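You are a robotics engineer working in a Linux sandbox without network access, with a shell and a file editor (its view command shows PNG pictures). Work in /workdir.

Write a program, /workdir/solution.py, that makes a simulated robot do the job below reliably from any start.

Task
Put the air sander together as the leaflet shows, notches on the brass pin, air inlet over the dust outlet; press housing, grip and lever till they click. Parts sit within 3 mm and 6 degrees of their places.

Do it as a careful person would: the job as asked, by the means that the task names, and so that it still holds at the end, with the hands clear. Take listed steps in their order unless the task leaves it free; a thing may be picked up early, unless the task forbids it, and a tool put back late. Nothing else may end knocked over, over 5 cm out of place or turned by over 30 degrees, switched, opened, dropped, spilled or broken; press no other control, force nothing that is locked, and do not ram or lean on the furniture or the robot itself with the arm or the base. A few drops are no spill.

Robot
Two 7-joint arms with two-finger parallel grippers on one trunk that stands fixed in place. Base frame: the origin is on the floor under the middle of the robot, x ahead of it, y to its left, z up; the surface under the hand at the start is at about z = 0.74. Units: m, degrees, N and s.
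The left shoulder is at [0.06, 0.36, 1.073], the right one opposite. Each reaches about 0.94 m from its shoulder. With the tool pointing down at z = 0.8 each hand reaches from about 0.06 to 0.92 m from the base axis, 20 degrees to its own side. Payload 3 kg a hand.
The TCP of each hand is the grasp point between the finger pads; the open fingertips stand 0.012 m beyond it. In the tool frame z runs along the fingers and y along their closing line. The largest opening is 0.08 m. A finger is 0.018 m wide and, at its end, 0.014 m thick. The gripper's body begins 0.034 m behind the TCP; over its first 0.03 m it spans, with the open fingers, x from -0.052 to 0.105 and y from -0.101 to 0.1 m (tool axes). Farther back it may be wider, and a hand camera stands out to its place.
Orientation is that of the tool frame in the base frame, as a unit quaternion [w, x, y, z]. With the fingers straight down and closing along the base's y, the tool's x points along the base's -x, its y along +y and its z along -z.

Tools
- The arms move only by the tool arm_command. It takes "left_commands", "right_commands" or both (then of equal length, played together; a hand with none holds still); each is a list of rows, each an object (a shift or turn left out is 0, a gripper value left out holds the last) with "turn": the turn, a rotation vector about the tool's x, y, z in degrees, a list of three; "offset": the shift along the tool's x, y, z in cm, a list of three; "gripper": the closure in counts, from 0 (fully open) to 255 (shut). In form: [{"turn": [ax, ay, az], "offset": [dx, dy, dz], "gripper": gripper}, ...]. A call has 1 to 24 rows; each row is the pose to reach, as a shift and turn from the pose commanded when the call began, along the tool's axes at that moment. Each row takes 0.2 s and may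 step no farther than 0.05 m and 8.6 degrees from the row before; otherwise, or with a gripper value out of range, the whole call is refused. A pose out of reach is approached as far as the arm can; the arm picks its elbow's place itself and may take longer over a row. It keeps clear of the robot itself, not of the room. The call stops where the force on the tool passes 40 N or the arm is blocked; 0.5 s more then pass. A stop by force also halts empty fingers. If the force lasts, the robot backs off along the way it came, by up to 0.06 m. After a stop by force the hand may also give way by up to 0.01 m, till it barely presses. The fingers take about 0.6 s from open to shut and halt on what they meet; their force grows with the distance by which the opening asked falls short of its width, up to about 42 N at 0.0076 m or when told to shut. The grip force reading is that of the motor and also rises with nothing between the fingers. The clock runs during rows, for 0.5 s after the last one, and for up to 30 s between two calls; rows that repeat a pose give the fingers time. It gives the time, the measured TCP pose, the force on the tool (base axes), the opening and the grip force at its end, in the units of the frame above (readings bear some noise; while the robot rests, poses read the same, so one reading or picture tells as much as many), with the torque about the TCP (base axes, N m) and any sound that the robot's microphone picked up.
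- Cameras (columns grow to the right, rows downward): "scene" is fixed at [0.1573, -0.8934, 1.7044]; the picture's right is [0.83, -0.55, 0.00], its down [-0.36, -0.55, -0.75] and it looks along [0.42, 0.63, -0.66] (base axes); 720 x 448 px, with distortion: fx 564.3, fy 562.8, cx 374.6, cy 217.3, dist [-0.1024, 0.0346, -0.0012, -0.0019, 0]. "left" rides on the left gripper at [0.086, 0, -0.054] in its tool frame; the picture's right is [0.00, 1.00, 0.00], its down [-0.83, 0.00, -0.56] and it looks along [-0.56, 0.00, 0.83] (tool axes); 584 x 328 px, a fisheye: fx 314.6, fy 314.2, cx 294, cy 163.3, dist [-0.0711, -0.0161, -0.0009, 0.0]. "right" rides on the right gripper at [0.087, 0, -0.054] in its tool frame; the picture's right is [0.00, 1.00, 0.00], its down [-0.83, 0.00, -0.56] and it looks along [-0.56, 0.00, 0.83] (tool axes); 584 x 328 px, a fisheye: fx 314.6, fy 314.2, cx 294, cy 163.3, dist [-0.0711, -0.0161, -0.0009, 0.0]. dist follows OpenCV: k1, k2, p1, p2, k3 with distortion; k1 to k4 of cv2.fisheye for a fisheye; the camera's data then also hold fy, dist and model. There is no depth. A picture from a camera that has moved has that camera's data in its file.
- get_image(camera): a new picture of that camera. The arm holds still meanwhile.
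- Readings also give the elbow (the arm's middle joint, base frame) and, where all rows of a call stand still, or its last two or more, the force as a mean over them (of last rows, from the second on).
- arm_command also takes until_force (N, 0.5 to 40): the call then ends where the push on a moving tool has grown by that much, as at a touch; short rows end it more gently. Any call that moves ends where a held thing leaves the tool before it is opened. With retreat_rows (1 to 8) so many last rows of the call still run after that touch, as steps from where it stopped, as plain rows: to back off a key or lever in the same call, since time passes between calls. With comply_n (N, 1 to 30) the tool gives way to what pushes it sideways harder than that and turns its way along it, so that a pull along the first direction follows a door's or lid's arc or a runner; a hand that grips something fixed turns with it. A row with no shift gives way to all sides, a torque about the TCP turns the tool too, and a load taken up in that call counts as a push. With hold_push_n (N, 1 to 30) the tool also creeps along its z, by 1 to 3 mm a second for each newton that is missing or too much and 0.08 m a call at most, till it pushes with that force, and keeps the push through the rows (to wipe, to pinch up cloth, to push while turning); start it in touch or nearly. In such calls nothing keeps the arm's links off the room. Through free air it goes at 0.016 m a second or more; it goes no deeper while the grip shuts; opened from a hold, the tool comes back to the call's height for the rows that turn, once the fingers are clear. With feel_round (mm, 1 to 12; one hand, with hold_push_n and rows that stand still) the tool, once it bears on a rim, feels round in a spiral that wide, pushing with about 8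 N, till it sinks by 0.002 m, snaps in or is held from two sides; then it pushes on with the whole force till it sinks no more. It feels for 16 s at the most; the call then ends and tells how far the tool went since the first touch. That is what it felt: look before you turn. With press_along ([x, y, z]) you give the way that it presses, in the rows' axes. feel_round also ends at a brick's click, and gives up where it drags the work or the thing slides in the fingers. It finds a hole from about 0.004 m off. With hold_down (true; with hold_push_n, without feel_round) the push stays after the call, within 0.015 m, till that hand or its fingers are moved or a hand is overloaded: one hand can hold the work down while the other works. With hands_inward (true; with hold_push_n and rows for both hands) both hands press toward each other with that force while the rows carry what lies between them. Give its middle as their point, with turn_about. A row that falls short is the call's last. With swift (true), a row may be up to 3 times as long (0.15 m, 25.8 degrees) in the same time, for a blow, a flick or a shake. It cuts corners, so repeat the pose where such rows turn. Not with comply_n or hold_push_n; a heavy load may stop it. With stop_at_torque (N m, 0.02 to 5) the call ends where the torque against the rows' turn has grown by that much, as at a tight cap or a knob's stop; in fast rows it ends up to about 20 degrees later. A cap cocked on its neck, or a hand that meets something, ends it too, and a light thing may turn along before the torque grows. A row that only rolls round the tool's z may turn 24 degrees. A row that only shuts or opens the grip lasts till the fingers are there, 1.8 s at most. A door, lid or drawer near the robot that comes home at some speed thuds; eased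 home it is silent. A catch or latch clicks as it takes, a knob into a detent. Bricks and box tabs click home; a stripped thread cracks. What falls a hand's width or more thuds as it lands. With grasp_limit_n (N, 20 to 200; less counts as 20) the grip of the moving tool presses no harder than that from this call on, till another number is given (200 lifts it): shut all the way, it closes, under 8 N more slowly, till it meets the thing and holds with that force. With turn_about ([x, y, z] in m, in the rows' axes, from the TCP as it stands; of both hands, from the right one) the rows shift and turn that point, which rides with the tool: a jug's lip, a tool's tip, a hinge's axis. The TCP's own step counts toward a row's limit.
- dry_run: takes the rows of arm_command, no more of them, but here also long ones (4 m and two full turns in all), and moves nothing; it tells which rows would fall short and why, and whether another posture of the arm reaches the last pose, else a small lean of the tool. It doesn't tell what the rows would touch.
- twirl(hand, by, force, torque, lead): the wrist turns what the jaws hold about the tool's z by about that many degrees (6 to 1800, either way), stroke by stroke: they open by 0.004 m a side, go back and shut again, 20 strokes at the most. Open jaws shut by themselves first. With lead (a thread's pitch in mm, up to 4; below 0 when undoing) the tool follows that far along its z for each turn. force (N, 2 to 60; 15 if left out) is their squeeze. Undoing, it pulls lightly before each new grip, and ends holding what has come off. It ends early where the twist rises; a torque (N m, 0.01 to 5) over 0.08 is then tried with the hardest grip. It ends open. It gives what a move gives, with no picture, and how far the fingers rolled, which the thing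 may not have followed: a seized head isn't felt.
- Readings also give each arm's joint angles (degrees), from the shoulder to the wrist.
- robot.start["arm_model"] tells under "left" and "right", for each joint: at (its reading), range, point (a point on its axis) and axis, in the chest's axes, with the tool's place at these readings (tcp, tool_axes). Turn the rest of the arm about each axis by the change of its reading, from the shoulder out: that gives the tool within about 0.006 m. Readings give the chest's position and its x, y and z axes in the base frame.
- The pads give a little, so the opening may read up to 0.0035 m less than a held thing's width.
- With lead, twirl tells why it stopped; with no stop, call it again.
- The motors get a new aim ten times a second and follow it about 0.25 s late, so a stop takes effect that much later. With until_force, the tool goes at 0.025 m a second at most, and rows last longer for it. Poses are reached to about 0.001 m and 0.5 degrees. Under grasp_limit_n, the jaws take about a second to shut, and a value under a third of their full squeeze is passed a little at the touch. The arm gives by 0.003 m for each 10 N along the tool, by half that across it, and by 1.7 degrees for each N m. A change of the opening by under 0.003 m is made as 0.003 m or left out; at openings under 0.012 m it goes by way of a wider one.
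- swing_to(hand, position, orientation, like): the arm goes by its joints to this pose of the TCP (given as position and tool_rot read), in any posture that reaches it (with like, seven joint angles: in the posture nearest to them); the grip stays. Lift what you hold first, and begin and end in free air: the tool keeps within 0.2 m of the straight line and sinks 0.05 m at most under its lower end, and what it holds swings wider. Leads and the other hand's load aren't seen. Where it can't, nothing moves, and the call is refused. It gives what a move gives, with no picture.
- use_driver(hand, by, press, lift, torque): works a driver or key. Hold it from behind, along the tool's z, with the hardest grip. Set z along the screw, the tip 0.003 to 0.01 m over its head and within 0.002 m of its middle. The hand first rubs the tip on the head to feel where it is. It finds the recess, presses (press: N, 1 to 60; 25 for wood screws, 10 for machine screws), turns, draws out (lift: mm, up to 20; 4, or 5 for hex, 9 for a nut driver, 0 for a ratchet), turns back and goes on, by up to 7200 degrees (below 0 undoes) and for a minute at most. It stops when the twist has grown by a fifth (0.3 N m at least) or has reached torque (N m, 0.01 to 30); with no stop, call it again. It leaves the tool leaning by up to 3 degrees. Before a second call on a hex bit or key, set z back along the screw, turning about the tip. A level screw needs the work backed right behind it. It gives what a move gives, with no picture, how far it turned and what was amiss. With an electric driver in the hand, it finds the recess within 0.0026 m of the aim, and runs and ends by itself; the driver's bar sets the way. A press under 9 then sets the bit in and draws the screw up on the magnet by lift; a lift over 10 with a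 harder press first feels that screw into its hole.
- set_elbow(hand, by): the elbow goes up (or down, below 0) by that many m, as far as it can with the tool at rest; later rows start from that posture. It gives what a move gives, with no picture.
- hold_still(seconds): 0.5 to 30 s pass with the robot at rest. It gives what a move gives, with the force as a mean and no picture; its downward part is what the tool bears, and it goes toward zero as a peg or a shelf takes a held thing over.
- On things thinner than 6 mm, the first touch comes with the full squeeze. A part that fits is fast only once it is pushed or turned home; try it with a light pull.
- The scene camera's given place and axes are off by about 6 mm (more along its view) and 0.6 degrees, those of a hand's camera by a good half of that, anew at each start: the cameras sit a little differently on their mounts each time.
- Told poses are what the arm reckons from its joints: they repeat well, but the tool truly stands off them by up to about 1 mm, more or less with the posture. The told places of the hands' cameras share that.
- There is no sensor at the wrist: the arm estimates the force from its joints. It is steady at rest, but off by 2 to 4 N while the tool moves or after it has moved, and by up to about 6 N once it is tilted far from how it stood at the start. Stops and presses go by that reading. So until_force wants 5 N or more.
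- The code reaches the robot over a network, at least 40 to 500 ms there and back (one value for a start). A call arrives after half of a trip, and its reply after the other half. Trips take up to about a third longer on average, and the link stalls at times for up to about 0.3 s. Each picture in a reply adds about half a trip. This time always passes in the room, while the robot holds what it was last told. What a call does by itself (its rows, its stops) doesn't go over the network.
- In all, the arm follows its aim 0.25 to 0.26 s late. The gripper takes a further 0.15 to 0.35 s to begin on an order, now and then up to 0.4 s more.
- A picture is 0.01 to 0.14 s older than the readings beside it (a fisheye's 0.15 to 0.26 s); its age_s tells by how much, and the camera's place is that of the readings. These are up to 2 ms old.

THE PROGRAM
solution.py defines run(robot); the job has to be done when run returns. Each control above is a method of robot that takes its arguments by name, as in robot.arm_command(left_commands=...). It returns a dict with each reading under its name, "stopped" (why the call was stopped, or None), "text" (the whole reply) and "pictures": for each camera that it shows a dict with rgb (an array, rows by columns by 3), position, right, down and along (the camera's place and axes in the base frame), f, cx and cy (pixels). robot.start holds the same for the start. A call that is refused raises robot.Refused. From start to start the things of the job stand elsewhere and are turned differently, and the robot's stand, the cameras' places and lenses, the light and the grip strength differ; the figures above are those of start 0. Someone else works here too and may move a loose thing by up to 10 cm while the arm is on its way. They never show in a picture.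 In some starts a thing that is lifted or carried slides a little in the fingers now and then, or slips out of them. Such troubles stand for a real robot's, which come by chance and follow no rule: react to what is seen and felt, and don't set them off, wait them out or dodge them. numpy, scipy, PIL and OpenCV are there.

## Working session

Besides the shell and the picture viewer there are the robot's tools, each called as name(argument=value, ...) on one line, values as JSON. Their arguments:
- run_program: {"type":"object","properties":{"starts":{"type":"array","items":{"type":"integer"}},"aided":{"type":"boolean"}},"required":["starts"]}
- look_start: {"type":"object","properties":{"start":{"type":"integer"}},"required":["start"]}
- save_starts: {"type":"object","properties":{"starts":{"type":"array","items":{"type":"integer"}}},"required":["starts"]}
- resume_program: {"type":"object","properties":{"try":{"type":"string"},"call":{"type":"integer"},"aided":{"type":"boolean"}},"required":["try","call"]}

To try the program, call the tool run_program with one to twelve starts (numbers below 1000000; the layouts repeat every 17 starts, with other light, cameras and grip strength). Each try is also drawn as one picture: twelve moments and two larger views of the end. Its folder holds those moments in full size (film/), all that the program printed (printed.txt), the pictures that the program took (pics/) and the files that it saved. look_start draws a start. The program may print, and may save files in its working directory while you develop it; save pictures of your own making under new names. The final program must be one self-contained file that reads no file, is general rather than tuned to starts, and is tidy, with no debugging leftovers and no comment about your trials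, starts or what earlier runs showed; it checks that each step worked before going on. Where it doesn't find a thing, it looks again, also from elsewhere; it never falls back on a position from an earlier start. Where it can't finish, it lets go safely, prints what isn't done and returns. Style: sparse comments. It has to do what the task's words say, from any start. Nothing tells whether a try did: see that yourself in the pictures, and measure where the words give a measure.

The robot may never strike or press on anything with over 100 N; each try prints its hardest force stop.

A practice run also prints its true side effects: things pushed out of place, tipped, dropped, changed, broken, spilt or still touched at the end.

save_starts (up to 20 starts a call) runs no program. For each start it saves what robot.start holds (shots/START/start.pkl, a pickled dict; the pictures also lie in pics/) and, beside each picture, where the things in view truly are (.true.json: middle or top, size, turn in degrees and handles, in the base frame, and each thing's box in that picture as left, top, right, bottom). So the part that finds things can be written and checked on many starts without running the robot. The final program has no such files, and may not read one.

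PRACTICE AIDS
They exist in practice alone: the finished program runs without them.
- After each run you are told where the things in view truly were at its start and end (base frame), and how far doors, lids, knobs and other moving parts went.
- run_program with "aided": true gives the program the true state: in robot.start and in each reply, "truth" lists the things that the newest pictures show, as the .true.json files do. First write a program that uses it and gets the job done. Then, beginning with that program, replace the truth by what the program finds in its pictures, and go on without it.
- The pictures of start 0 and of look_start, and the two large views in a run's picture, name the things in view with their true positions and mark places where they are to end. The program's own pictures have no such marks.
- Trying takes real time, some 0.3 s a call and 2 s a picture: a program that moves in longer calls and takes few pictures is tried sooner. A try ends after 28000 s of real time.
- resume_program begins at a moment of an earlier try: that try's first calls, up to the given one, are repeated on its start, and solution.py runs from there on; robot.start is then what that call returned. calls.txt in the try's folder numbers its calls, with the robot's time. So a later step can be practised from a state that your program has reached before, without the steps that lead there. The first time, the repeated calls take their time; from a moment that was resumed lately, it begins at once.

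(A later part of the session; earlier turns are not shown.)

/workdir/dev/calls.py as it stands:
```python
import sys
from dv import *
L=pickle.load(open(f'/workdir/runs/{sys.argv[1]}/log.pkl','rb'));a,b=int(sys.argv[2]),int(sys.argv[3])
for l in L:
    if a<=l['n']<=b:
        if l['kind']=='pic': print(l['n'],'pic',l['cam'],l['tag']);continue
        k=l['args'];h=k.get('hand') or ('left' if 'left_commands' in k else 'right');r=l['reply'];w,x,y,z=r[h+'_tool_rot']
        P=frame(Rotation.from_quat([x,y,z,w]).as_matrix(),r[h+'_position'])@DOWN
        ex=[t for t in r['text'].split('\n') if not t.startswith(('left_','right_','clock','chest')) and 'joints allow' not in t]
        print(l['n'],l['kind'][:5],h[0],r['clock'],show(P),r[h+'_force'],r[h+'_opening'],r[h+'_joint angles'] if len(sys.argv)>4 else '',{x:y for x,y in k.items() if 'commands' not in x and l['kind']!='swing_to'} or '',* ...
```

run_program(starts=[1,2,3,4,6,7,8,9,10,11,12,13], aided=true)

```text
start 1: the program ran to its end; ended at 1136 s after 734 calls; force stops 0; side effects: none; picture: runs/015_start1/film.png
truly, at the start (base frame, m): sander base middle [0.404, 0.088, 0.788], turned 85.0 degrees; end plate middle [0.752, 0.33, 0.745], turned 152.0 degrees; end plate middle [0.583, 0.157, 0.745], turned -105.0 degrees; motor cylinder middle [0.482, 0.285, 0.753], turned 42.0 degrees; slotted rotor middle [0.725, 0.231, 0.753], turned -118.0 degrees; rotor vane middle [0.671, -0.01, 0.759], turned -85.0 degrees; rotor vane middle [0.674, -0.05, 0.759], turned -85.0 degrees; rotor vane middle [0.677, -0.09, 0.759], turned -85.0 degrees; rotor vane middle [0.681, -0.13, 0.759], turned -85.0 degrees; rotor vane middle [0.684, -0.17, 0.759], turned -85.0 degrees; ball bearing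 middle [0.408, 0.255, 0.744], turned -19.0 degrees; sander housing middle [0.424, -0.199, 0.774], turned -107.0 degrees; palm grip middle [0.61, 0.336, 0.749], turned 19.0 degrees; throttle lever middle [0.652, -0.332, 0.746], turned 0.0 degrees; lever rest middle [0.6, -0.235, 0.747], turned -90.0 degrees; vane stand middle [0.677, -0.09, 0.747], turned -85.0 degrees
truly, at the end (base frame, m): sander base middle [0.405, 0.087, 0.788], turned 85.0 degrees; sander housing middle [0.406, 0.104, 0.814], turned 85.0 degrees; palm grip middle [0.404, 0.076, 0.842], turned -30.0 degrees; throttle lever middle [0.419, -0.194, 0.746], turned 45.0 degrees; lever rest middle [0.6, -0.235, 0.747], turned -90.0 degrees; vane stand middle [0.675, -0.09, 0.748], turned -84.0 degrees; leaflet middle [0.864, -0.066, 0.873], turned -88.0 degrees
the base cannot be found
the base cannot be found
the base cannot be found
the base cannot be found
Traceback (most recent call last):
  File "solution.py", line 1502, in run
    try: _run(spy)
         ~~~~^^^^^
  File "solution.py", line 1419, in run
    Job(robot).work()
    ~~~~~~~~~~~~~~~^^
  File "solution.py", line 1468, in g
    try: r=f(*a,**k)
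           ~^^^^^^^^
  File "solution.py", line 1413, in work
    self.persist(self.assemble, step)
    ~~~~~~~~~~~~^^^^^^^^^^^^^^^^^^^^^
  File "solution.py", line 1408, in persist
    raise Trouble('giving up')
<run_path>.Trouble: giving up
calls 734 clock 1135.5 troubles ["('the base cannot be found')", "('the base cannot be found')", "('the base cannot be found')", "('the base cannot be found')"]

start 2: the program ran to its end; ended at 783 s after 565 calls; force stops 0; side effects: none; picture: runs/015_start2/film.png
truly, at the start (base frame, m): sander base middle [0.495, -0.155, 0.788], turned -135.0 degrees; end plate middle [0.376, 0.228, 0.745], turned -152.0 degrees; end plate middle [0.626, 0.077, 0.745], turned -8.0 degrees; motor cylinder middle [0.392, 0.05, 0.753], turned -110.0 degrees; slotted rotor middle [0.592, -0.014, 0.753], turned 92.0 degrees; rotor vane middle [0.701, -0.225, 0.759], turned -92.0 degrees; rotor vane middle [0.699, -0.265, 0.759], turned -92.0 degrees; rotor vane middle [0.698, -0.305, 0.759], turned -92.0 degrees; rotor vane middle [0.697, -0.345, 0.759], turned -92.0 degrees; rotor vane middle [0.695, -0.385, 0.759], turned -92.0 degrees; ball bearing middle [0.519, 0.029, 0.744], turned 36.0 degrees; sander housing middle [0.426, -0.353, 0.774], turned 62.0 degrees; palm grip middle [0.731, 0.105, 0.749], turned 139.0 degrees; throttle lever middle [0.673, -0.125, 0.746], turned -157.0 degrees; lever rest middle [0.6, -0.385, 0.747], turned -90.0 degrees; vane stand middle [0.698, -0.305, 0.747], turned -92.0 degrees
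truly, at the end (base frame, m): sander base middle [0.495, -0.156, 0.788], turned -135.0 degrees; sander housing middle [0.483, -0.167, 0.814], turned -135.0 degrees; palm grip middle [0.503, -0.147, 0.842], turned 94.0 degrees; throttle lever middle [0.488, -0.163, 0.852], turned -134.0 degrees; lever rest middle [0.6, -0.385, 0.747], turned -90.0 degrees
calls 565 clock 783.2 troubles []

start 3: the program ran to its end; ended at 2060 s after 1388 calls; force stops 0; side effects: none; picture: runs/015_start3/film.png
truly, at the start (base frame, m): sander base middle [0.507, 0.096, 0.788], turned -49.0 degrees; end plate middle [0.799, 0.305, 0.745], turned -41.0 degrees; end plate middle [0.566, 0.25, 0.745], turned -25.0 degrees; motor cylinder middle [0.646, 0.044, 0.753], turned 97.0 degrees; slotted rotor middle [0.485, 0.319, 0.753], turned 104.0 degrees; rotor vane middle [0.751, -0.129, 0.759], turned -89.0 degrees; rotor vane middle [0.751, -0.169, 0.759], turned -89.0 degrees; rotor vane middle [0.751, -0.209, 0.759], turned -89.0 degrees; rotor vane middle [0.752, -0.249, 0.759], turned -89.0 degrees; rotor vane middle [0.752, -0.289, 0.759], turned -89.0 degrees; ball bearing middle [0.639, 0.131, 0.744], turned 48.0 degrees; sander housing middle [0.7, -0.041, 0.774], turned -4.0 degrees; palm grip middle [0.741, 0.211, 0.749], turned -156.0 degrees; throttle lever middle [0.614, -0.205, 0.746], turned 101.0 degrees; lever rest middle [0.65, -0.285, 0.747], turned -90.0 degrees; vane stand middle [0.751, -0.209, 0.747], turned -89.0 degrees
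truly, at the end (base frame, m): sander base middle [0.504, 0.098, 0.788], turned -49.0 degrees; end plate middle [0.799, 0.305, 0.745], turned -41.0 degrees; end plate middle [0.496, 0.108, 0.785], turned -49.0 degrees; motor cylinder middle [0.495, 0.107, 0.803], turned -49.0 degrees; slotted rotor middle [0.496, 0.107, 0.803], turned 96.0 degrees; rotor vane middle [0.505, 0.097, 0.803], turned -48.0 degrees; rotor vane middle [0.508, 0.113, 0.803], turned -156.0 degrees; rotor vane middle [0.691, -0.097, 0.741], turned 5.0 degrees; rotor vane middle [0.495, 0.12, 0.803], turned -86.0 degrees; ball bearing middle [0.639, 0.131, 0.744], turned 48.0 degrees; sander housing middle [0.7, -0.041, 0.774], turned -4.0 degrees; palm grip middle [0.741, 0.211, 0.749], turned -156.0 degrees; throttle lever middle [0.614, -0.205, 0.746], turned 101.0 degrees
the lower end plate does not go in
the left arm was stopped on its way
the right arm was stopped on its way
no vane can be found
no vane can be found
no vane can be found
no vane can be found
Traceback (most recent call last):
  File "solution.py", line 1502, in run
    try: _run(spy)
         ~~~~^^^^^
  File "solution.py", line 1419, in run
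    Job(robot).work()
    ~~~~~~~~~~~~~~~^^
  File "solution.py", line 1468, in g
    try: r=f(*a,**k)
           ~^^^^^^^^
  File "solution.py", line 1413, in work
    self.persist(self.assemble, step)
    ~~~~~~~~~~~~^^^^^^^^^^^^^^^^^^^^^
  File "solution.py", line 1408, in persist
    raise Trouble('giving up')
<run_path>.Trouble: giving up
calls 1388 clock 2059.6 troubles ["('the lower end plate does not go in')", "('the left arm was stopped on its way')", "('the right arm was stopped on its way')", "('no vane can be found')", "('no vane can be found')", "('no vane can be found')", "('no vane can be found')"]

start 4: the program ran to its end; ended at 453 s after 331 calls; force stops 0; side effects: none; picture: runs/015_start4/film.png
truly, at the start (base frame, m): sander base middle [0.422, 0.061, 0.788], turned 167.0 degrees; end plate middle [0.794, 0.375, 0.745], turned -135.0 degrees; end plate middle [0.484, 0.425, 0.745], turned -61.0 degrees; motor cylinder middle [0.555, 0.32, 0.753], turned -99.0 degrees; slotted rotor middle [0.69, 0.153, 0.753], turned -17.0 degrees; rotor vane middle [0.661, 0.003, 0.759], turned -120.0 degrees; rotor vane middle [0.641, -0.031, 0.759], turned -120.0 degrees; rotor vane middle [0.621, -0.066, 0.759], turned -120.0 degrees; rotor vane middle [0.601, -0.101, 0.759], turned -120.0 degrees; rotor vane middle [0.582, -0.136, 0.759], turned -120.0 degrees; ball bearing middle [0.631, 0.21, 0.744], turned 143.0 degrees; sander housing middle [0.375, -0.119, 0.774], turned -162.0 degrees; palm grip middle [0.69, 0.312, 0.749], turned 5.0 degrees; throttle lever middle [0.683, -0.245, 0.746], turned -11.0 degrees; lever rest middle [0.6, -0.235, 0.747], turned -90.0 degrees; vane stand middle [0.621, -0.066, 0.747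], turned -120.0 degrees
truly, at the end (base frame, m): sander base middle [0.422, 0.061, 0.788], turned 167.0 degrees; end plate middle [0.794, 0.375, 0.745], turned -135.0 degrees; end plate middle [0.433, 0.058, 0.785], turned 167.0 degrees; motor cylinder middle [0.434, 0.058, 0.803], turned 167.0 degrees; slotted rotor middle [0.433, 0.058, 0.803], turned -50.0 degrees; rotor vane middle [0.661, 0.003, 0.759], turned -120.0 degrees; rotor vane middle [0.641, -0.031, 0.759], turned -120.0 degrees; ball bearing middle [0.631, 0.21, 0.744], turned 143.0 degrees; sander housing middle [0.375, -0.119, 0.774], turned -162.0 degrees; palm grip middle [0.69, 0.312, 0.749], turned 5.0 degrees; throttle lever middle [0.683, -0.245, 0.746], turned -11.0 degrees; vane stand middle [0.621, -0.066, 0.747], turned -120.0 degrees; lever rest middle [0.6, -0.235, 0.747], turned -90.0 degrees; leaflet middle [0.861, 0.058, 0.873], turned -95.0 degrees
the vane has moved
the vane has moved
the vane has moved
the vane has moved
the vane has moved
Traceback (most recent call last):
  File "solution.py", line 1502, in run
    try: _run(spy)
         ~~~~^^^^^
  File "solution.py", line 1419, in run
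    Job(robot).work()
    ~~~~~~~~~~~~~~~^^
  File "solution.py", line 1468, in g
    try: r=f(*a,**k)
           ~^^^^^^^^
  File "solution.py", line 1413, in work
    self.persist(self.assemble, step)
    ~~~~~~~~~~~~^^^^^^^^^^^^^^^^^^^^^
  File "solution.py", line 1408, in persist
    raise Trouble('giving up')
<run_path>.Trouble: giving up
calls 331 clock 452.5 troubles ["('the vane has moved')", "('the vane has moved')", "('the vane has moved')", "('the vane has moved')", "('the vane has moved')"]

start 6: the program ran to its end; ended at 1305 s after 738 calls; force stops 0; side effects: none; picture: runs/015_start6/film.png
truly, at the start (base frame, m): sander base middle [0.653, 0.038, 0.788], turned -84.0 degrees; end plate middle [0.768, 0.02, 0.745], turned -166.0 degrees; end plate middle [0.492, 0.168, 0.745], turned 178.0 degrees; motor cylinder middle [0.734, 0.191, 0.753], turned 32.0 degrees; slotted rotor middle [0.587, 0.179, 0.753], turned -70.0 degrees; rotor vane middle [0.83, -0.053, 0.759], turned -88.0 degrees; rotor vane middle [0.831, -0.093, 0.759], turned -88.0 degrees; rotor vane middle [0.832, -0.133, 0.759], turned -88.0 degrees; rotor vane middle [0.833, -0.173, 0.759], turned -88.0 degrees; rotor vane middle [0.834, -0.213, 0.759], turned -88.0 degrees; ball bearing middle [0.713, 0.377, 0.744], turned -119.0 degrees; sander housing middle [0.705, -0.126, 0.774], turned -108.0 degrees; palm grip middle [0.832, 0.316, 0.749], turned -171.0 degrees; throttle lever middle [0.575, -0.202, 0.746], turned -104.0 degrees; lever rest middle [0.75, -0.235, 0.747], turned -90.0 degrees; vane stand middle [0.832, -0.133, 0.747], turned -88.0 degrees
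truly, at the end (base frame, m): sander base middle [0.653, 0.038, 0.788], turned -84.0 degrees; end plate middle [0.768, 0.02, 0.745], turned -166.0 degrees; end plate middle [0.651, 0.049, 0.785], turned -85.0 degrees; motor cylinder middle [0.652, 0.05, 0.803], turned -85.0 degrees; slotted rotor middle [0.652, 0.05, 0.803], turned -84.0 degrees; rotor vane middle [0.653, 0.038, 0.803], turned -85.0 degrees; rotor vane middle [0.839, -0.074, 0.747], turned 69.0 degrees; rotor vane middle [0.664, 0.048, 0.803], turned -12.0 degrees; rotor vane middle [0.641, 0.045, 0.803], turned -156.0 degrees; rotor vane middle [0.658, 0.061, 0.803], turned -120.0 degrees; ball bearing middle [0.713, 0.377, 0.744], turned -119.0 degrees; palm grip middle [0.832, 0.316, 0.749], turned -171.0 degrees; throttle lever middle [0.575, -0.202, 0.746], turned -104.0 degrees; vane stand middle [0.828, -0.133, 0.748], turned -89.0 degrees; lever rest middle [0.75, -0.235, 0.747], turned -90.0 degrees; leaflet middle [1.027, 0.102, 0.873], turned -100.0 degrees
the vane has moved
the vane has moved
no vane can be found
the vane has moved
no vane can be found
no vane can be found
Traceback (most recent call last):
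  File "solution.py", line 1502, in run
    try: _run(spy)
         ~~~~^^^^^
  File "solution.py", line 1419, in run
    Job(robot).work()
    ~~~~~~~~~~~~~~~^^
  File "solution.py", line 1468, in g
    try: r=f(*a,**k)
           ~^^^^^^^^
  File "solution.py", line 1413, in work
    self.persist(self.assemble, step)
    ~~~~~~~~~~~~^^^^^^^^^^^^^^^^^^^^^
  File "solution.py", line 1408, in persist
    raise Trouble('giving up')
<run_path>.Trouble: giving up
calls 738 clock 1304.0 troubles ["('the vane has moved')", "('the vane has moved')", "('no vane can be found')", "('the vane has moved')", "('no vane can be found')", "('no vane can be found')"]

start 7: the program ran to its end; ended at 581 s after 387 calls; force stops 0; side effects: none; picture: runs/015_start7/film.png
truly, at the start (base frame, m): sander base middle [0.529, -0.007, 0.788], turned 4.0 degrees; end plate middle [0.542, 0.243, 0.745], turned 11.0 degrees; end plate middle [0.522, 0.114, 0.745], turned 76.0 degrees; motor cylinder middle [0.677, 0.107, 0.753], turned 123.0 degrees; slotted rotor middle [0.675, 0.266, 0.753], turned -123.0 degrees; rotor vane middle [0.793, -0.157, 0.759], turned -82.0 degrees; rotor vane middle [0.799, -0.197, 0.759], turned -82.0 degrees; rotor vane middle [0.804, -0.236, 0.759], turned -82.0 degrees; rotor vane middle [0.81, -0.276, 0.759], turned -82.0 degrees; rotor vane middle [0.816, -0.315, 0.759], turned -82.0 degrees; ball bearing middle [0.753, 0.138, 0.744], turned 29.0 degrees; sander housing middle [0.549, -0.181, 0.774], turned 152.0 degrees; palm grip middle [0.587, 0.392, 0.749], turned 93.0 degrees; throttle lever middle [0.673, 0.02, 0.746], turned -114.0 degrees; lever rest middle [0.7, -0.285, 0.747], turned -90.0 degrees; vane stand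 middle [0.804, -0.236, 0.747], turned -82.0 degrees
truly, at the end (base frame, m): sander base middle [0.529, -0.007, 0.788], turned 4.0 degrees; end plate middle [0.518, -0.008, 0.785], turned 4.0 degrees; end plate middle [0.522, 0.114, 0.745], turned 76.0 degrees; motor cylinder middle [0.518, -0.008, 0.803], turned 3.0 degrees; slotted rotor middle [0.518, -0.008, 0.803], turned -140.0 degrees; rotor vane middle [0.81, -0.276, 0.759], turned -82.0 degrees; ball bearing middle [0.753, 0.138, 0.744], turned 29.0 degrees; sander housing middle [0.549, -0.181, 0.774], turned 152.0 degrees; palm grip middle [0.587, 0.392, 0.749], turned 93.0 degrees; throttle lever middle [0.673, 0.02, 0.746], turned -114.0 degrees; vane stand middle [0.804, -0.236, 0.748], turned -82.0 degrees; lever rest middle [0.7, -0.285, 0.747], turned -90.0 degrees; parts box middle [1.025, -0.58, 0.785], turned -94.0 degrees; leaflet middle [0.972, 0.126, 0.873], turned -87.0 degrees
the rotor has moved
the vane has moved
the vane has moved
the vane has moved
the vane has moved
the vane has moved
the vane has moved
Traceback (most recent call last):
  File "solution.py", line 1502, in run
    try: _run(spy)
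         ~~~~^^^^^
  File "solution.py", line 1419, in run
    Job(robot).work()
    ~~~~~~~~~~~~~~~^^
  File "solution.py", line 1468, in g
    try: r=f(*a,**k)
           ~^^^^^^^^
  File "solution.py", line 1413, in work
    self.persist(self.assemble, step)
    ~~~~~~~~~~~~^^^^^^^^^^^^^^^^^^^^^
  File "solution.py", line 1408, in persist
    raise Trouble('giving up')
<run_path>.Trouble: giving up
calls 387 clock 580.7 troubles ["('the rotor has moved')", "('the vane has moved')", "('the vane has moved')", "('the vane has moved')", "('the vane has moved')", "('the vane has moved')", "('the vane has moved')"]

start 8: the program ran to its end; ended at 804 s after 561 calls; force stops 1, the hardest at 96 N; side effects: as plate1 is still touched; as bearing is still touched; picture: runs/015_start8/film.png
truly, at the start (base frame, m): sander base middle [0.63, 0.027, 0.788], turned -73.0 degrees; end plate middle [0.37, 0.348, 0.745], turned 38.0 degrees; end plate middle [0.441, 0.155, 0.745], turned -171.0 degrees; motor cylinder middle [0.496, 0.071, 0.753], turned 149.0 degrees; slotted rotor middle [0.581, -0.178, 0.753], turned -72.0 degrees; rotor vane middle [0.682, -0.108, 0.759], turned -90.0 degrees; rotor vane middle [0.682, -0.148, 0.759], turned -90.0 degrees; rotor vane middle [0.682, -0.188, 0.759], turned -90.0 degrees; rotor vane middle [0.683, -0.228, 0.759], turned -90.0 degrees; rotor vane middle [0.683, -0.268, 0.759], turned -90.0 degrees; ball bearing middle [0.584, 0.423, 0.744], turned 67.0 degrees; sander housing middle [0.412, 0.022, 0.774], turned 88.0 degrees; palm grip middle [0.571, 0.303, 0.749], turned -135.0 degrees; throttle lever middle [0.727, -0.386, 0.746], turned 20.0 degrees; lever rest middle [0.6, -0.285, 0.747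], turned -90.0 degrees; vane stand middle [0.682, -0.188, 0.747], turned -90.0 degrees
truly, at the end (base frame, m): sander base middle [0.447, 0.277, 0.789], turned -46.0 degrees; end plate middle [0.439, 0.285, 0.785], turned -45.0 degrees; end plate middle [0.439, 0.285, 0.821], turned -46.0 degrees; motor cylinder middle [0.439, 0.286, 0.803], turned -44.0 degrees; ball bearing middle [0.439, 0.286, 0.831], turned 65.0 degrees; sander housing middle [0.412, 0.022, 0.774], turned 88.0 degrees; palm grip middle [0.571, 0.303, 0.749], turned -135.0 degrees; throttle lever middle [0.727, -0.386, 0.746], turned 20.0 degrees; lever rest middle [0.6, -0.285, 0.747], turned -90.0 degrees
the vane has moved
the vane has moved
the vane has moved
the bearing does not go in
Traceback (most recent call last):
  File "solution.py", line 1404, in persist
    return action(*arguments)
  File "solution.py", line 1468, in g
    try: r=f(*a,**k)
           ~^^^^^^^^
  File "solution.py", line 1373, in assemble
    self.insert(grip.arm, step, grip.twirl)
    ~~~~~~~~~~~^^^^^^^^^^^^^^^^^^^^^^^^^^^^
  File "solution.py", line 1468, in g
    try: r=f(*a,**k)
           ~^^^^^^^^
  File "solution.py", line 1334, in insert
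    raise Trouble(f'the {step.name} does not go in')
<run_path>.Trouble: the bearing does not go in

During handling of the above exception, another exception occurred:

Traceback (most recent call last):
  File "solution.py", line 1502, in run
    try: _run(spy)
         ~~~~^^^^^
  File "solution.py", line 1419, in run
    Job(robot).work()
    ~~~~~~~~~~~~~~~^^
  File "solution.py", line 1468, in g
    try: r=f(*a,**k)
           ~^^^^^^^^
  File "solution.py", line 1413, in work
    self.persist(self.assemble, step)
    ~~~~~~~~~~~~^^^^^^^^^^^^^^^^^^^^^
  File "solution.py", line 1407, in persist
    self.recover()
    ~~~~~~~~~~~~^^
  File "solution.py", line 1468, in g
    try: r=f(*a,**k)
           ~^^^^^^^^
  File "solution.py", line 1399, in recover
    self.put_aside(arm)
    ~~~~~~~~~~~~~~^^^^^
  File "solution.py", line 1468, in g
    try: r=f(*a,**k)
           ~^^^^^^^^
  File "solution.py", line 1268, in put_aside
    self.travel(arm, raised(hand, 20))
    ~~~~~~~~~~~^^^^^^^^^^^^^^^^^^^^^^^
  File "solution.py", line 1004, in travel
    arm.move(target, opening=opening)
    ~~~~~~~~^^^^^^^^^^^^^^^^^^^^^^^^^
  File "solution.py", line 812, in move
    raise Trouble(f'the {self.side} arm was stopped on its way')
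<run_path>.Trouble: the left arm was stopped on its way
calls 561 clock 804.4 troubles ["('the vane has moved')", "('the vane has moved')", "('the vane has moved')", "('the bearing does not go in')"]

start 9: the program ran to its end; ended at 744 s after 536 calls; force stops 1, the hardest at 43 N; side effects: as bearing is still touched; picture: runs/015_start9/film.png
truly, at the start (base frame, m): sander base middle [0.531, -0.077, 0.788], turned -85.0 degrees; end plate middle [0.503, 0.184, 0.745], turned 126.0 degrees; end plate middle [0.411, 0.241, 0.745], turned 82.0 degrees; motor cylinder middle [0.691, -0.043, 0.753], turned -9.0 degrees; slotted rotor middle [0.669, 0.117, 0.753], turned 26.0 degrees; rotor vane middle [0.689, -0.188, 0.759], turned -88.0 degrees; rotor vane middle [0.69, -0.228, 0.759], turned -88.0 degrees; rotor vane middle [0.692, -0.268, 0.759], turned -88.0 degrees; rotor vane middle [0.693, -0.308, 0.759], turned -88.0 degrees; rotor vane middle [0.695, -0.348, 0.759], turned -88.0 degrees; ball bearing middle [0.576, 0.246, 0.744], turned -126.0 degrees; sander housing middle [0.572, -0.234, 0.774], turned 130.0 degrees; palm grip middle [0.583, 0.08, 0.749], turned 148.0 degrees; throttle lever middle [0.777, -0.31, 0.746], turned -13.0 degrees; lever rest middle [0.6, -0.335, 0.747], turned -90.0 degrees; vane stand middle [0.692, -0.268, 0.747], turned -88.0 degrees
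truly, at the end (base frame, m): sander base middle [0.44, 0.129, 0.789], turned -89.0 degrees; end plate middle [0.44, 0.14, 0.821], turned -89.0 degrees; end plate middle [0.44, 0.14, 0.785], turned -89.0 degrees; motor cylinder middle [0.44, 0.141, 0.803], turned -90.0 degrees; ball bearing middle [0.44, 0.14, 0.831], turned -170.0 degrees; sander housing middle [0.572, -0.234, 0.774], turned 130.0 degrees; palm grip middle [0.583, 0.08, 0.749], turned 148.0 degrees; throttle lever middle [0.777, -0.31, 0.746], turned -13.0 degrees; lever rest middle [0.6, -0.335, 0.747], turned -90.0 degrees
the bearing does not go in
Traceback (most recent call last):
  File "solution.py", line 1404, in persist
    return action(*arguments)
  File "solution.py", line 1468, in g
    try: r=f(*a,**k)
           ~^^^^^^^^
  File "solution.py", line 1373, in assemble
    self.insert(grip.arm, step, grip.twirl)
    ~~~~~~~~~~~^^^^^^^^^^^^^^^^^^^^^^^^^^^^
  File "solution.py", line 1468, in g
    try: r=f(*a,**k)
           ~^^^^^^^^
  File "solution.py", line 1334, in insert
    raise Trouble(f'the {step.name} does not go in')
<run_path>.Trouble: the bearing does not go in

During handling of the above exception, another exception occurred:

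Traceback (most recent call last):
  File "solution.py", line 1502, in run
    try: _run(spy)
         ~~~~^^^^^
  File "solution.py", line 1419, in run
    Job(robot).work()
    ~~~~~~~~~~~~~~~^^
  File "solution.py", line 1468, in g
    try: r=f(*a,**k)
           ~^^^^^^^^
  File "solution.py", line 1413, in work
    self.persist(self.assemble, step)
    ~~~~~~~~~~~~^^^^^^^^^^^^^^^^^^^^^
  File "solution.py", line 1407, in persist
    self.recover()
    ~~~~~~~~~~~~^^
  File "solution.py", line 1468, in g
    try: r=f(*a,**k)
           ~^^^^^^^^
  File "solution.py", line 1399, in recover
    self.put_aside(arm)
    ~~~~~~~~~~~~~~^^^^^
  File "solution.py", line 1468, in g
    try: r=f(*a,**k)
           ~^^^^^^^^
  File "solution.py", line 1268, in put_aside
    self.travel(arm, raised(hand, 20))
    ~~~~~~~~~~~^^^^^^^^^^^^^^^^^^^^^^^
  File "solution.py", line 1004, in travel
    arm.move(target, opening=opening)
    ~~~~~~~~^^^^^^^^^^^^^^^^^^^^^^^^^
  File "solution.py", line 812, in move
    raise Trouble(f'the {self.side} arm was stopped on its way')
<run_path>.Trouble: the left arm was stopped on its way
calls 536 clock 743.8 troubles ["('the bearing does not go in')"]

start 10: the program ran to its end; ended at 400 s after 294 calls; force stops 0; side effects: as vane0 is still touched; picture: runs/015_start10/film.png
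truly, at the start (base frame, m): sander base middle [0.474, 0.075, 0.788], turned -162.0 degrees; end plate middle [0.522, 0.235, 0.745], turned 128.0 degrees; end plate middle [0.634, 0.304, 0.745], turned 8.0 degrees; motor cylinder middle [0.72, 0.318, 0.753], turned -93.0 degrees; slotted rotor middle [0.395, 0.372, 0.753], turned 9.0 degrees; rotor vane middle [0.679, -0.028, 0.759], turned -85.0 degrees; rotor vane middle [0.683, -0.068, 0.759], turned -85.0 degrees; rotor vane middle [0.687, -0.108, 0.759], turned -85.0 degrees; rotor vane middle [0.69, -0.148, 0.759], turned -85.0 degrees; rotor vane middle [0.694, -0.188, 0.759], turned -85.0 degrees; ball bearing middle [0.675, 0.401, 0.744], turned -149.0 degrees; sander housing middle [0.682, 0.1, 0.774], turned -100.0 degrees; palm grip middle [0.549, 0.425, 0.749], turned 107.0 degrees; throttle lever middle [0.669, -0.279, 0.746], turned 80.0 degrees; lever rest middle [0.6, -0.235, 0.747], turned -90.0 degrees; vane stand middle [0.687, -0.108, 0.747], turned -85.0 degrees
truly, at the end (base frame, m): sander base middle [0.475, 0.075, 0.788], turned -162.0 degrees; end plate middle [0.486, 0.078, 0.785], turned -163.0 degrees; end plate middle [0.634, 0.304, 0.745], turned 8.0 degrees; motor cylinder middle [0.486, 0.078, 0.803], turned -162.0 degrees; slotted rotor middle [0.486, 0.079, 0.803], turned -91.0 degrees; rotor vane middle [0.477, 0.075, 0.832], turned -162.0 degrees; rotor vane middle [0.68, -0.068, 0.759], turned -83.0 degrees; rotor vane middle [0.682, -0.108, 0.759], turned -83.0 degrees; rotor vane middle [0.689, -0.147, 0.759], turned -83.0 degrees; rotor vane middle [0.693, -0.187, 0.759], turned -83.0 degrees; ball bearing middle [0.675, 0.401, 0.744], turned -149.0 degrees;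 sander housing middle [0.682, 0.1, 0.774], turned -100.0 degrees; palm grip middle [0.549, 0.425, 0.749], turned 107.0 degrees; throttle lever middle [0.669, -0.279, 0.746], turned 80.0 degrees; vane stand middle [0.683, -0.108, 0.747], turned -83.0 degrees; lever rest middle [0.6, -0.235, 0.747], turned -90.0 degrees
the vane 1 does not go in
Traceback (most recent call last):
  File "solution.py", line 1404, in persist
    return action(*arguments)
  File "solution.py", line 1468, in g
    try: r=f(*a,**k)
           ~^^^^^^^^
  File "solution.py", line 1373, in assemble
    self.insert(grip.arm, step, grip.twirl)
    ~~~~~~~~~~~^^^^^^^^^^^^^^^^^^^^^^^^^^^^
  File "solution.py", line 1468, in g
    try: r=f(*a,**k)
           ~^^^^^^^^
  File "solution.py", line 1334, in insert
    raise Trouble(f'the {step.name} does not go in')
<run_path>.Trouble: the vane 1 does not go in

During handling of the above exception, another exception occurred:

Traceback (most recent call last):
  File "solution.py", line 1502, in run
    try: _run(spy)
         ~~~~^^^^^
  File "solution.py", line 1419, in run
    Job(robot).work()
    ~~~~~~~~~~~~~~~^^
  File "solution.py", line 1468, in g
    try: r=f(*a,**k)
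           ~^^^^^^^^
  File "solution.py", line 1413, in work
    self.persist(self.assemble, step)
    ~~~~~~~~~~~~^^^^^^^^^^^^^^^^^^^^^
  File "solution.py", line 1407, in persist
    self.recover()
    ~~~~~~~~~~~~^^
  File "solution.py", line 1468, in g
    try: r=f(*a,**k)
           ~^^^^^^^^
  File "solution.py", line 1398, in recover
    raise RuntimeError('vane in hand')
RuntimeError: vane in hand
calls 294 clock 399.8 troubles ["('the vane 1 does not go in')"]

start 11: the program ran to its end; ended at 958 s after 637 calls; force stops 0; side effects: none; picture: runs/015_start11/film.png
truly, at the start (base frame, m): sander base middle [0.552, 0.019, 0.788], turned 27.0 degrees; end plate middle [0.818, 0.286, 0.745], turned 91.0 degrees; end plate middle [0.46, 0.153, 0.745], turned 172.0 degrees; motor cylinder middle [0.688, 0.259, 0.753], turned 97.0 degrees; slotted rotor middle [0.642, 0.156, 0.753], turned 120.0 degrees; rotor vane middle [0.774, -0.01, 0.759], turned -73.0 degrees; rotor vane middle [0.786, -0.048, 0.759], turned -73.0 degrees; rotor vane middle [0.797, -0.086, 0.759], turned -73.0 degrees; rotor vane middle [0.809, -0.125, 0.759], turned -73.0 degrees; rotor vane middle [0.821, -0.163, 0.759], turned -73.0 degrees; ball bearing middle [0.704, 0.166, 0.744], turned 154.0 degrees; sander housing middle [0.479, -0.123, 0.774], turned -172.0 degrees; palm grip middle [0.587, 0.407, 0.749], turned 143.0 degrees; throttle lever middle [0.871, -0.332, 0.746], turned 38.0 degrees; lever rest middle [0.7, -0.285, 0.747], turned -90.0 degrees; vane stand middle [0.797, -0.086, 0.747], turned -73.0 degrees
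truly, at the end (base frame, m): sander base middle [0.553, 0.018, 0.788], turned 27.0 degrees; sander housing middle [0.568, 0.026, 0.814], turned 27.0 degrees; palm grip middle [0.542, 0.013, 0.842], turned 79.0 degrees; throttle lever middle [0.516, -0.24, 0.746], turned 45.0 degrees; lever rest middle [0.7, -0.285, 0.747], turned -90.0 degrees; vane stand middle [0.788, -0.1, 0.747], turned -76.0 degrees
the vane has moved
the housing is not to be seen in its place
the housing is not to be seen in its place
the housing is not to be seen in its place
the housing is not to be seen in its place
Traceback (most recent call last):
  File "solution.py", line 1502, in run
    try: _run(spy)
         ~~~~^^^^^
  File "solution.py", line 1419, in run
    Job(robot).work()
    ~~~~~~~~~~~~~~~^^
  File "solution.py", line 1468, in g
    try: r=f(*a,**k)
           ~^^^^^^^^
  File "solution.py", line 1413, in work
    self.persist(self.assemble, step)
    ~~~~~~~~~~~~^^^^^^^^^^^^^^^^^^^^^
  File "solution.py", line 1408, in persist
    raise Trouble('giving up')
<run_path>.Trouble: giving up
calls 637 clock 957.9 troubles ["('the vane has moved')", "('the housing is not to be seen in its place')", "('the housing is not to be seen in its place')", "('the housing is not to be seen in its place')", "('the housing is not to be seen in its place')"]

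start 12: the program ran to its end; ended at 770 s after 519 calls; force stops 1, the hardest at 79 N; side effects: as base is still touched; as bearing is still touched; picture: runs/015_start12/film.png
truly, at the start (base frame, m): sander base middle [0.607, -0.075, 0.788], turned 178.0 degrees; end plate middle [0.496, 0.106, 0.745], turned -156.0 degrees; end plate middle [0.744, 0.016, 0.745], turned 126.0 degrees; motor cylinder middle [0.71, 0.144, 0.753], turned 126.0 degrees; slotted rotor middle [0.789, 0.25, 0.753], turned -115.0 degrees; rotor vane middle [0.762, -0.063, 0.759], turned -92.0 degrees; rotor vane middle [0.761, -0.103, 0.759], turned -92.0 degrees; rotor vane middle [0.759, -0.143, 0.759], turned -92.0 degrees; rotor vane middle [0.758, -0.183, 0.759], turned -92.0 degrees; rotor vane middle [0.756, -0.223, 0.759], turned -92.0 degrees; ball bearing middle [0.58, 0.056, 0.744], turned 143.0 degrees; sander housing middle [0.658, -0.222, 0.774], turned -1.0 degrees; palm grip middle [0.479, 0.279, 0.749], turned 131.0 degrees; throttle lever middle [0.442, -0.257, 0.746], turned 8.0 degrees; lever rest middle [0.7, -0.335, 0.747], turned -90.0 degrees; vane stand middle [0.759, -0.143, 0.747], turned -92.0 degrees
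truly, at the end (base frame, m): sander base middle [0.452, 0.094, 0.789], turned -180.0 degrees; end plate middle [0.464, 0.093, 0.785], turned -180.0 degrees; end plate middle [0.464, 0.093, 0.821], turned -179.0 degrees; motor cylinder middle [0.464, 0.094, 0.803], turned -180.0 degrees; ball bearing middle [0.464, 0.094, 0.831], turned 145.0 degrees; sander housing middle [0.658, -0.222, 0.774], turned -1.0 degrees; palm grip middle [0.479, 0.279, 0.749], turned 131.0 degrees; throttle lever middle [0.442, -0.257, 0.746], turned 8.0 degrees; vane stand middle [0.756, -0.143, 0.748], turned -92.0 degrees
the bearing does not go in
Traceback (most recent call last):
  File "solution.py", line 1404, in persist
    return action(*arguments)
  File "solution.py", line 1468, in g
    try: r=f(*a,**k)
           ~^^^^^^^^
  File "solution.py", line 1373, in assemble
    self.insert(grip.arm, step, grip.twirl)
    ~~~~~~~~~~~^^^^^^^^^^^^^^^^^^^^^^^^^^^^
  File "solution.py", line 1468, in g
    try: r=f(*a,**k)
           ~^^^^^^^^
  File "solution.py", line 1334, in insert
    raise Trouble(f'the {step.name} does not go in')
<run_path>.Trouble: the bearing does not go in

During handling of the above exception, another exception occurred:

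Traceback (most recent call last):
  File "solution.py", line 1502, in run
    try: _run(spy)
         ~~~~^^^^^
  File "solution.py", line 1419, in run
    Job(robot).work()
    ~~~~~~~~~~~~~~~^^
  File "solution.py", line 1468, in g
    try: r=f(*a,**k)
           ~^^^^^^^^
  File "solution.py", line 1413, in work
    self.persist(self.assemble, step)
    ~~~~~~~~~~~~^^^^^^^^^^^^^^^^^^^^^
  File "solution.py", line 1407, in persist
    self.recover()
    ~~~~~~~~~~~~^^
  File "solution.py", line 1468, in g
    try: r=f(*a,**k)
           ~^^^^^^^^
  File "solution.py", line 1399, in recover
    self.put_aside(arm)
    ~~~~~~~~~~~~~~^^^^^
  File "solution.py", line 1468, in g
    try: r=f(*a,**k)
           ~^^^^^^^^
  File "solution.py", line 1268, in put_aside
    self.travel(arm, raised(hand, 20))
    ~~~~~~~~~~~^^^^^^^^^^^^^^^^^^^^^^^
  File "solution.py", line 1004, in travel
    arm.move(target, opening=opening)
    ~~~~~~~~^^^^^^^^^^^^^^^^^^^^^^^^^
  File "solution.py", line 812, in move
    raise Trouble(f'the {self.side} arm was stopped on its way')
<run_path>.Trouble: the left arm was stopped on its way
calls 519 clock 769.8 troubles ["('the bearing does not go in')"]

start 13: the program ran to its end; ended at 1550 s after 1053 calls; force stops 0; side effects: none; picture: runs/015_start13/film.png
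truly, at the start (base frame, m): sander base middle [0.581, -0.029, 0.788], turned -176.0 degrees; end plate middle [0.429, 0.094, 0.745], turned -142.0 degrees; end plate middle [0.411, -0.002, 0.745], turned 150.0 degrees; motor cylinder middle [0.628, 0.264, 0.753], turned -72.0 degrees; slotted rotor middle [0.595, -0.225, 0.753], turned 45.0 degrees; rotor vane middle [0.706, -0.143, 0.759], turned -99.0 degrees; rotor vane middle [0.699, -0.182, 0.759], turned -99.0 degrees; rotor vane middle [0.693, -0.222, 0.759], turned -99.0 degrees; rotor vane middle [0.687, -0.261, 0.759], turned -99.0 degrees; rotor vane middle [0.68, -0.301, 0.759], turned -99.0 degrees; ball bearing middle [0.416, 0.16, 0.744], turned -133.0 degrees; sander housing middle [0.419, -0.294, 0.774], turned 114.0 degrees; palm grip middle [0.468, 0.287, 0.749], turned 103.0 degrees; throttle lever middle [0.38, -0.161, 0.746], turned 97.0 degrees; lever rest middle [0.6, -0.335, 0.747], turned -90.0 degrees; vane stand middle [0.693, -0.222, 0.747], turned -99.0 degrees
truly, at the end (base frame, m): sander base middle [0.58, -0.03, 0.788], turned -176.0 degrees; end plate middle [0.592, -0.029, 0.785], turned -176.0 degrees; end plate middle [0.593, -0.029, 0.821], turned -176.0 degrees; motor cylinder middle [0.593, -0.029, 0.803], turned -176.0 degrees; ball bearing middle [0.592, -0.029, 0.831], turned 178.0 degrees; sander housing middle [0.466, -0.312, 0.761], turned 92.0 degrees; palm grip middle [0.468, 0.287, 0.749], turned 103.0 degrees; throttle lever middle [0.38, -0.161, 0.746], turned 97.0 degrees; paint tin middle [0.945, 0.43, 0.775], turned -105.0 degrees; air tool oil bottle middle [0.945, 0.57, 0.847], turned -80.0 degrees; lever rest middle [0.6, -0.335, 0.747], turned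 -90.0 degrees; leaflet middle [0.878, 0.04, 0.873], turned -86.0 degrees
the vane has moved
the vane has moved
the housing has moved
no housing can be found
no housing can be found
no housing can be found
Traceback (most recent call last):
  File "solution.py", line 1502, in run
    try: _run(spy)
         ~~~~^^^^^
  File "solution.py", line 1419, in run
    Job(robot).work()
    ~~~~~~~~~~~~~~~^^
  File "solution.py", line 1468, in g
    try: r=f(*a,**k)
           ~^^^^^^^^
  File "solution.py", line 1413, in work
    self.persist(self.assemble, step)
    ~~~~~~~~~~~~^^^^^^^^^^^^^^^^^^^^^
  File "solution.py", line 1408, in persist
    raise Trouble('giving up')
<run_path>.Trouble: giving up
calls 1053 clock 1549.3 troubles ["('the vane has moved')", "('the vane has moved')", "('the housing has moved')", "('no housing can be found')", "('no housing can be found')", "('no housing can be found')"]
```

```bash
cd /workdir/runs; for s in 1 2 8 9 11 12 13; do echo "== $s"; grep -A400 "assemble bearing" 015_start$s/trace.txt | grep -B400 -m1 "assemble housing\|X assemble" | grep "lower\|fit bearing\|fit <lambda>\|heard" | head -9 | cut -c1-110; done; cd ../dev; python3 calls.py 015_start9 455 480 | cut -c1-130
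```

```text
== 1
 423    = lower 2.50 -> 0.03
 425      fit bearing_edges view425 d [0.35 -0.54 0.00 | 0.0 0.0 0.0] 0.71
 427       fit <lambda> view427 d [0.12 -0.01 -0.09 | -0.0 -0.6 -0.0] 0.90
 433        fit <lambda> view433 d [0.28 0.00 -0.27 | 0.0 0.1 0.0] 0.90
 441    = lower 1.00 13 -> 5.65
 443    = lower 1.00 22 -> 7.54
 446      fit bearing_edges view446 d [-0.03 -0.10 0.94 | -0.0 0.0 0.0] 1.00
== 2
 412    = lower 2.50 -> -0.10
 414      fit bearing_edges view414 d [0.16 0.07 0.00 | 0.0 0.0 -0.0] 0.92
 416       fit <lambda> view416 d [-0.09 -0.00 0.12 | 0.0 -0.4 0.0] 0.98
 422        fit <lambda> view422 d [0.00 0.00 -0.06 | -0.0 -0.3 0.0] 0.92
 426    = lower 1.00 13 -> 6.06
 428    = lower 1.00 22 -> 7.96
 431      fit bearing_edges view431 d [-0.19 0.20 0.94 | -0.0 0.0 0.0] 1.00
== 8
 435    = lower 2.50 -> 0.45
 437      fit bearing_edges view437 d [0.02 -0.03 0.00 | -0.0 0.0 -0.0] 0.92
 439       fit <lambda> view439 d [-0.05 0.01 0.08 | 0.0 -0.6 0.0] 0.95
 446        fit <lambda> view446 d [-0.28 0.01 0.20 | 0.0 -0.8 -0.0] 0.77
 450    = lower 1.00 13 -> 6.09
 452    = lower 1.00 22 -> 9.59
 461    = lower 1.00 13 -> 3.78
 463    = lower 1.00 22 -> 9.78
 468    = lower 1.00 13 -> 3.69
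== 9
 417    = lower 2.50 -> 0.02
 419      fit bearing_edges view419 d [0.22 -0.32 0.00 | 0.0 0.0 0.0] 0.76
 421       fit <lambda> view421 d [0.10 0.00 -0.06 | 0.0 -0.6 -0.0] 0.86
 427        fit <lambda> view427 d [0.08 -0.02 -0.18 | -0.0 -0.5 -0.0] 0.86
 435    = lower 1.00 13 -> 5.57
 437    = lower 1.00 22 -> 9.17
 445    = lower 1.00 13 -> 3.45
 447    = lower 1.00 22 -> 9.45
 452    = lower 1.00 13 -> 3.05
== 11
 418    = lower 2.50 -> 0.68
 420      fit bearing_edges view420 d [1.02 -1.43 0.00 | 0.0 0.0 0.0] 0.57
 422       fit <lambda> view422 d [-0.01 0.01 -0.01 | -0.0 0.0 0.0] 0.84
 428        fit <lambda> view428 d [-0.16 0.01 0.23 | -0.0 -0.0 0.0] 0.68
 437    = lower 1.00 13 -> 4.92
 439    = lower 1.00 22 -> 7.92
 442      fit bearing_edges view442 d [0.05 -0.10 1.69 | -0.0 0.0 0.0] 0.70
== 12
 411    = lower 2.50 -> 0.13
 413      fit bearing_edges view413 d [0.21 -0.29 0.00 | 0.0 0.0 0.0] 0.78
 415       fit <lambda> view415 d [0.05 0.02 0.04 | 0.0 -0.3 0.0] 0.95
 420        fit <lambda> view420 d [-0.23 0.02 -0.01 | 0.0 -0.2 -0.0] 0.62
 424    = lower 1.00 13 -> 6.03
 426    = lower 1.00 22 -> 9.73
 434    = lower 1.00 13 -> 3.63
 436    = lower 1.00 22 -> 9.53
 441    = lower 1.00 13 -> 3.73
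== 13
 428    = lower 2.50 -> -0.27
 430      fit bearing_edges view430 d [-0.13 0.00 0.00 | -0.0 0.0 -0.0] 0.76
 432       fit <lambda> view432 d [-0.10 -0.01 0.11 | 0.0 -0.6 0.0] 0.93
 438        fit <lambda> view438 d [-0.06 -0.03 -0.11 | 0.1 -0.8 0.0] 0.77
 442    = lower 1.00 13 -> 5.81
 444    = lower 1.00 22 -> 7.41
 447      fit bearing_edges view447 d [-0.15 0.02 0.66 | 0.0 0.0 0.0] 0.95
455 arm_c l 613.5 [529.80 -63.20 846.90 | -89.5 1.5 0.2] [0.5, 1.6, -5.7] 0.0223  
456 arm_c l 616.0 [529.30 -63.30 853.30 | -89.5 1.5 0.2] [-0.6, -0.3, -5.3] 0.0223  
457 arm_c l 617.8 [529.50 -63.70 854.00 | -89.5 1.5 0.2] [0.5, 0.7, -5.0] 0.0223  
458 arm_c l 619.6 [529.80 -63.30 853.70 | -89.5 1.5 0.2] [-0.5, 0.4, -5.4] 0.0223  
459 pic left assemble/insert
460 arm_c l 623.4 [530.30 -62.40 843.30 | -89.3 1.5 0.5] [-0.3, 4.2, 5.3] 0.0223  {'until_force': 13}
461 pic left assemble/insert
462 arm_c l 625.5 [530.40 -62.70 843.20 | -89.3 1.5 0.5] [-3.2, 6.8, 14.9] 0.0223  {'until_force': 22}
463 arm_c l 627.1 [529.50 -62.80 846.40 | -89.5 1.5 0.3] [-0.1, 0.7, -7.4] 0.0223  
464 arm_c l 628.9 [528.80 -64.40 853.80 | -89.5 1.5 0.3] [0.9, -0.7, -5.2] 0.0223  
465 arm_c l 630.6 [529.20 -63.60 853.20 | -89.5 1.5 0.3] [0.2, -0.1, -3.8] 0.0223  
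466 pic left assemble/insert
467 arm_c l 634.5 [529.60 -62.80 843.20 | -89.5 1.5 0.3] [-1.9, 1.3, 5.5] 0.0223  {'until_force': 13}
468 pic left assemble/insert
469 arm_c l 636.6 [529.70 -62.80 843.20 | -89.3 1.4 0.6] [-5.7, 5.3, 17.9] 0.0223  {'until_force': 22}
470 arm_c l 638.2 [529.50 -62.70 846.00 | -89.5 1.5 0.2] [0.2, -0.2, -5.1] 0.0223  
471 arm_c l 640.0 [529.00 -64.40 853.70 | -89.5 1.5 0.2] [0.4, -0.8, -3.0] 0.0223  
472 arm_c l 641.8 [529.70 -64.70 853.70 | -89.5 1.5 0.2] [1.5, 0.7, -4.1] 0.0223  
473 arm_c l 643.5 [529.50 -64.20 854.10 | -89.5 1.5 0.2] [0.3, 2.4, -3.6] 0.0223  
474 pic left assemble/insert
475 arm_c l 647.4 [529.60 -63.30 843.10 | -89.3 1.5 0.4] [1.6, 3.1, 3.5] 0.0223  {'until_force': 13}
476 pic left assemble/insert
477 arm_c l 649.5 [529.70 -63.40 843.10 | -89.5 1.5 0.5] [-4.1, 6.5, 16.0] 0.0223  {'until_force': 22}
478 arm_c l 651.1 [529.80 -63.30 845.90 | -89.5 1.5 0.2] [0.7, 0.1, -7.4] 0.0223  
479 arm_c l 652.9 [529.60 -64.40 853.80 | -89.5 1.5 0.2] [0.7, -0.4, -4.4] 0.0223  
480 arm_c l 654.6 [530.10 -64.60 854.00 | -89.5 1.5 0.2] [1.6, 0.1, -5.7] 0.0223  
```

```bash
cd /workdir/runs; for s in 1 3; do echo "== $s"; grep "assemble\|fit <lambda>\|left the\|leaves\|X \|= lower 1" 015_start$s/trace.txt | head -120 | grep -v "X inspect\|X find\|X aim" | cut -c1-130 | awk '!/lambda/ || !/d \[-?0.[0-2][0-9] -?0.[0-2][0-9] -?0.[0-2][0-9]/' ; done
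```

```text
== 1
  86  > assemble lower end plate
 121    = lower 1.50 13 -> -0.46
 125  > assemble rotor
 156    = lower 1.50 13 -> 0.92
 160  > assemble cylinder
 182        fit <lambda> view182 d [2.73 -0.05 -4.22 | 1.5 3.1 -0.0] 0.86
 188    = lower 1.50 13 -> 1.65
 192  > assemble vane 1
 224    = lower 1.00 7 -> -0.20
 228  > assemble vane 2
 255    = lower 1.00 7 -> -0.10
 259  > assemble vane 3
 292    = lower 1.00 7 -> 0.00
 296  > assemble vane 4
 332    = lower 1.00 7 -> 0.50
 336  > assemble vane 5
 366    = lower 1.00 7 -> 0.50
 370  > assemble upper end plate
 406    = lower 1.00 13 -> 0.94
 410  > assemble bearing
 441    = lower 1.00 13 -> 5.65
 443    = lower 1.00 22 -> 7.54
 446  > assemble housing
 463       fit <lambda> view463 d [0.23 -0.09 -0.70 | -0.2 -0.4 -0.1] 1.00
 476    = lower 1.50 13 -> 1.47
 481    = lower 1.50 6 -> 5.03
 482    = lower 1.00 18 -> 14.94
 483    = lower 1.00 28 -> 13.74
 485  > assemble palm grip
 498      ! stopped in row 2 (left hand): the held thing left the tool; the commanded pose is now the measured one
 512    = lower 1.00 13 -> 2.48
 517    = lower 1.50 6 -> 5.63
 518    = lower 1.00 18 -> 15.53
 519    = lower 1.00 28 -> 14.33
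 521  > assemble lever
 551        fit <lambda> view551 d [0.46 -0.03 -0.29 | -0.0 0.1 0.0] 1.00
 573   X insert Trouble('the base cannot be found')
 573  X assemble Trouble('the base cannot be found')
 580  > assemble lever
 624   X insert Trouble('the base cannot be found')
 624  X assemble Trouble('the base cannot be found')
 631  > assemble lever
 676   X insert Trouble('the base cannot be found')
 676  X assemble Trouble('the base cannot be found')
 683  > assemble lever
 727   X insert Trouble('the base cannot be found')
 727  X assemble Trouble('the base cannot be found')
 734 X work Trouble('giving up')
== 3
  86  > assemble lower end plate
 121    = lower 1.50 13 -> 34.28
 130    = lower 1.50 13 -> 34.48
 137    = lower 1.50 13 -> 34.48
 142    = lower 1.50 13 -> 34.48
 152    = lower 1.50 13 -> 34.28
 157    = lower 1.50 13 -> 34.47
 163    = lower 1.50 13 -> 38.77
 174    = lower 1.50 13 -> 44.48
 187    = lower 1.50 13 -> 38.87
 194    = lower 1.50 13 -> 39.07
 201    = lower 1.50 13 -> 39.37
 209    = lower 1.50 13 -> 40.37
 217    = lower 1.50 13 -> 42.97
 219   X insert Trouble('the lower end plate does not go in')
 219  X assemble Trouble('the lower end plate does not go in')
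 226  > assemble lower end plate
 245       ! stopped (left hand): the held thing left the tool; the commanded pose is now the measured one heard: thud
 245   X insert Trouble('the left arm was stopped on its way')
 245  X assemble Trouble('the left arm was stopped on its way')
 277  > assemble lower end plate
 302    = lower 1.50 13 -> 0.13
 306  > assemble rotor
 335    = lower 1.50 13 -> 0.66
 339  > assemble cylinder
 360        fit <lambda> view360 d [-1.22 0.02 1.61 | -0.4 -1.2 0.0] 0.69
 365    = lower 1.50 13 -> 2.46
 369  > assemble vane 1
 406    = lower 1.00 7 -> 0.05
 410  > assemble vane 2
 443    = lower 1.00 7 -> 0.23
 447  > assemble vane 3
 467       ! stopped (right hand): the held thing left the tool; the commanded pose is now the measured one heard: thud
 467   X insert Trouble('the right arm was stopped on its way')
 467  X assemble Trouble('the right arm was stopped on its way')
 495  > assemble vane 3
 525    = lower 1.00 7 -> 0.32
 529  > assemble vane 4
 558    = lower 1.00 7 -> 0.50
 562  > assemble vane 5
 767  X assemble Trouble('no vane can be found')
 767  > assemble vane 5
 974  X assemble Trouble('no vane can be found')
 974  > assemble vane 5
1181  X assemble Trouble('no vane can be found')
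1181  > assemble vane 5
1388  X assemble Trouble('no vane can be found')
1388 X work Trouble('giving up')
```

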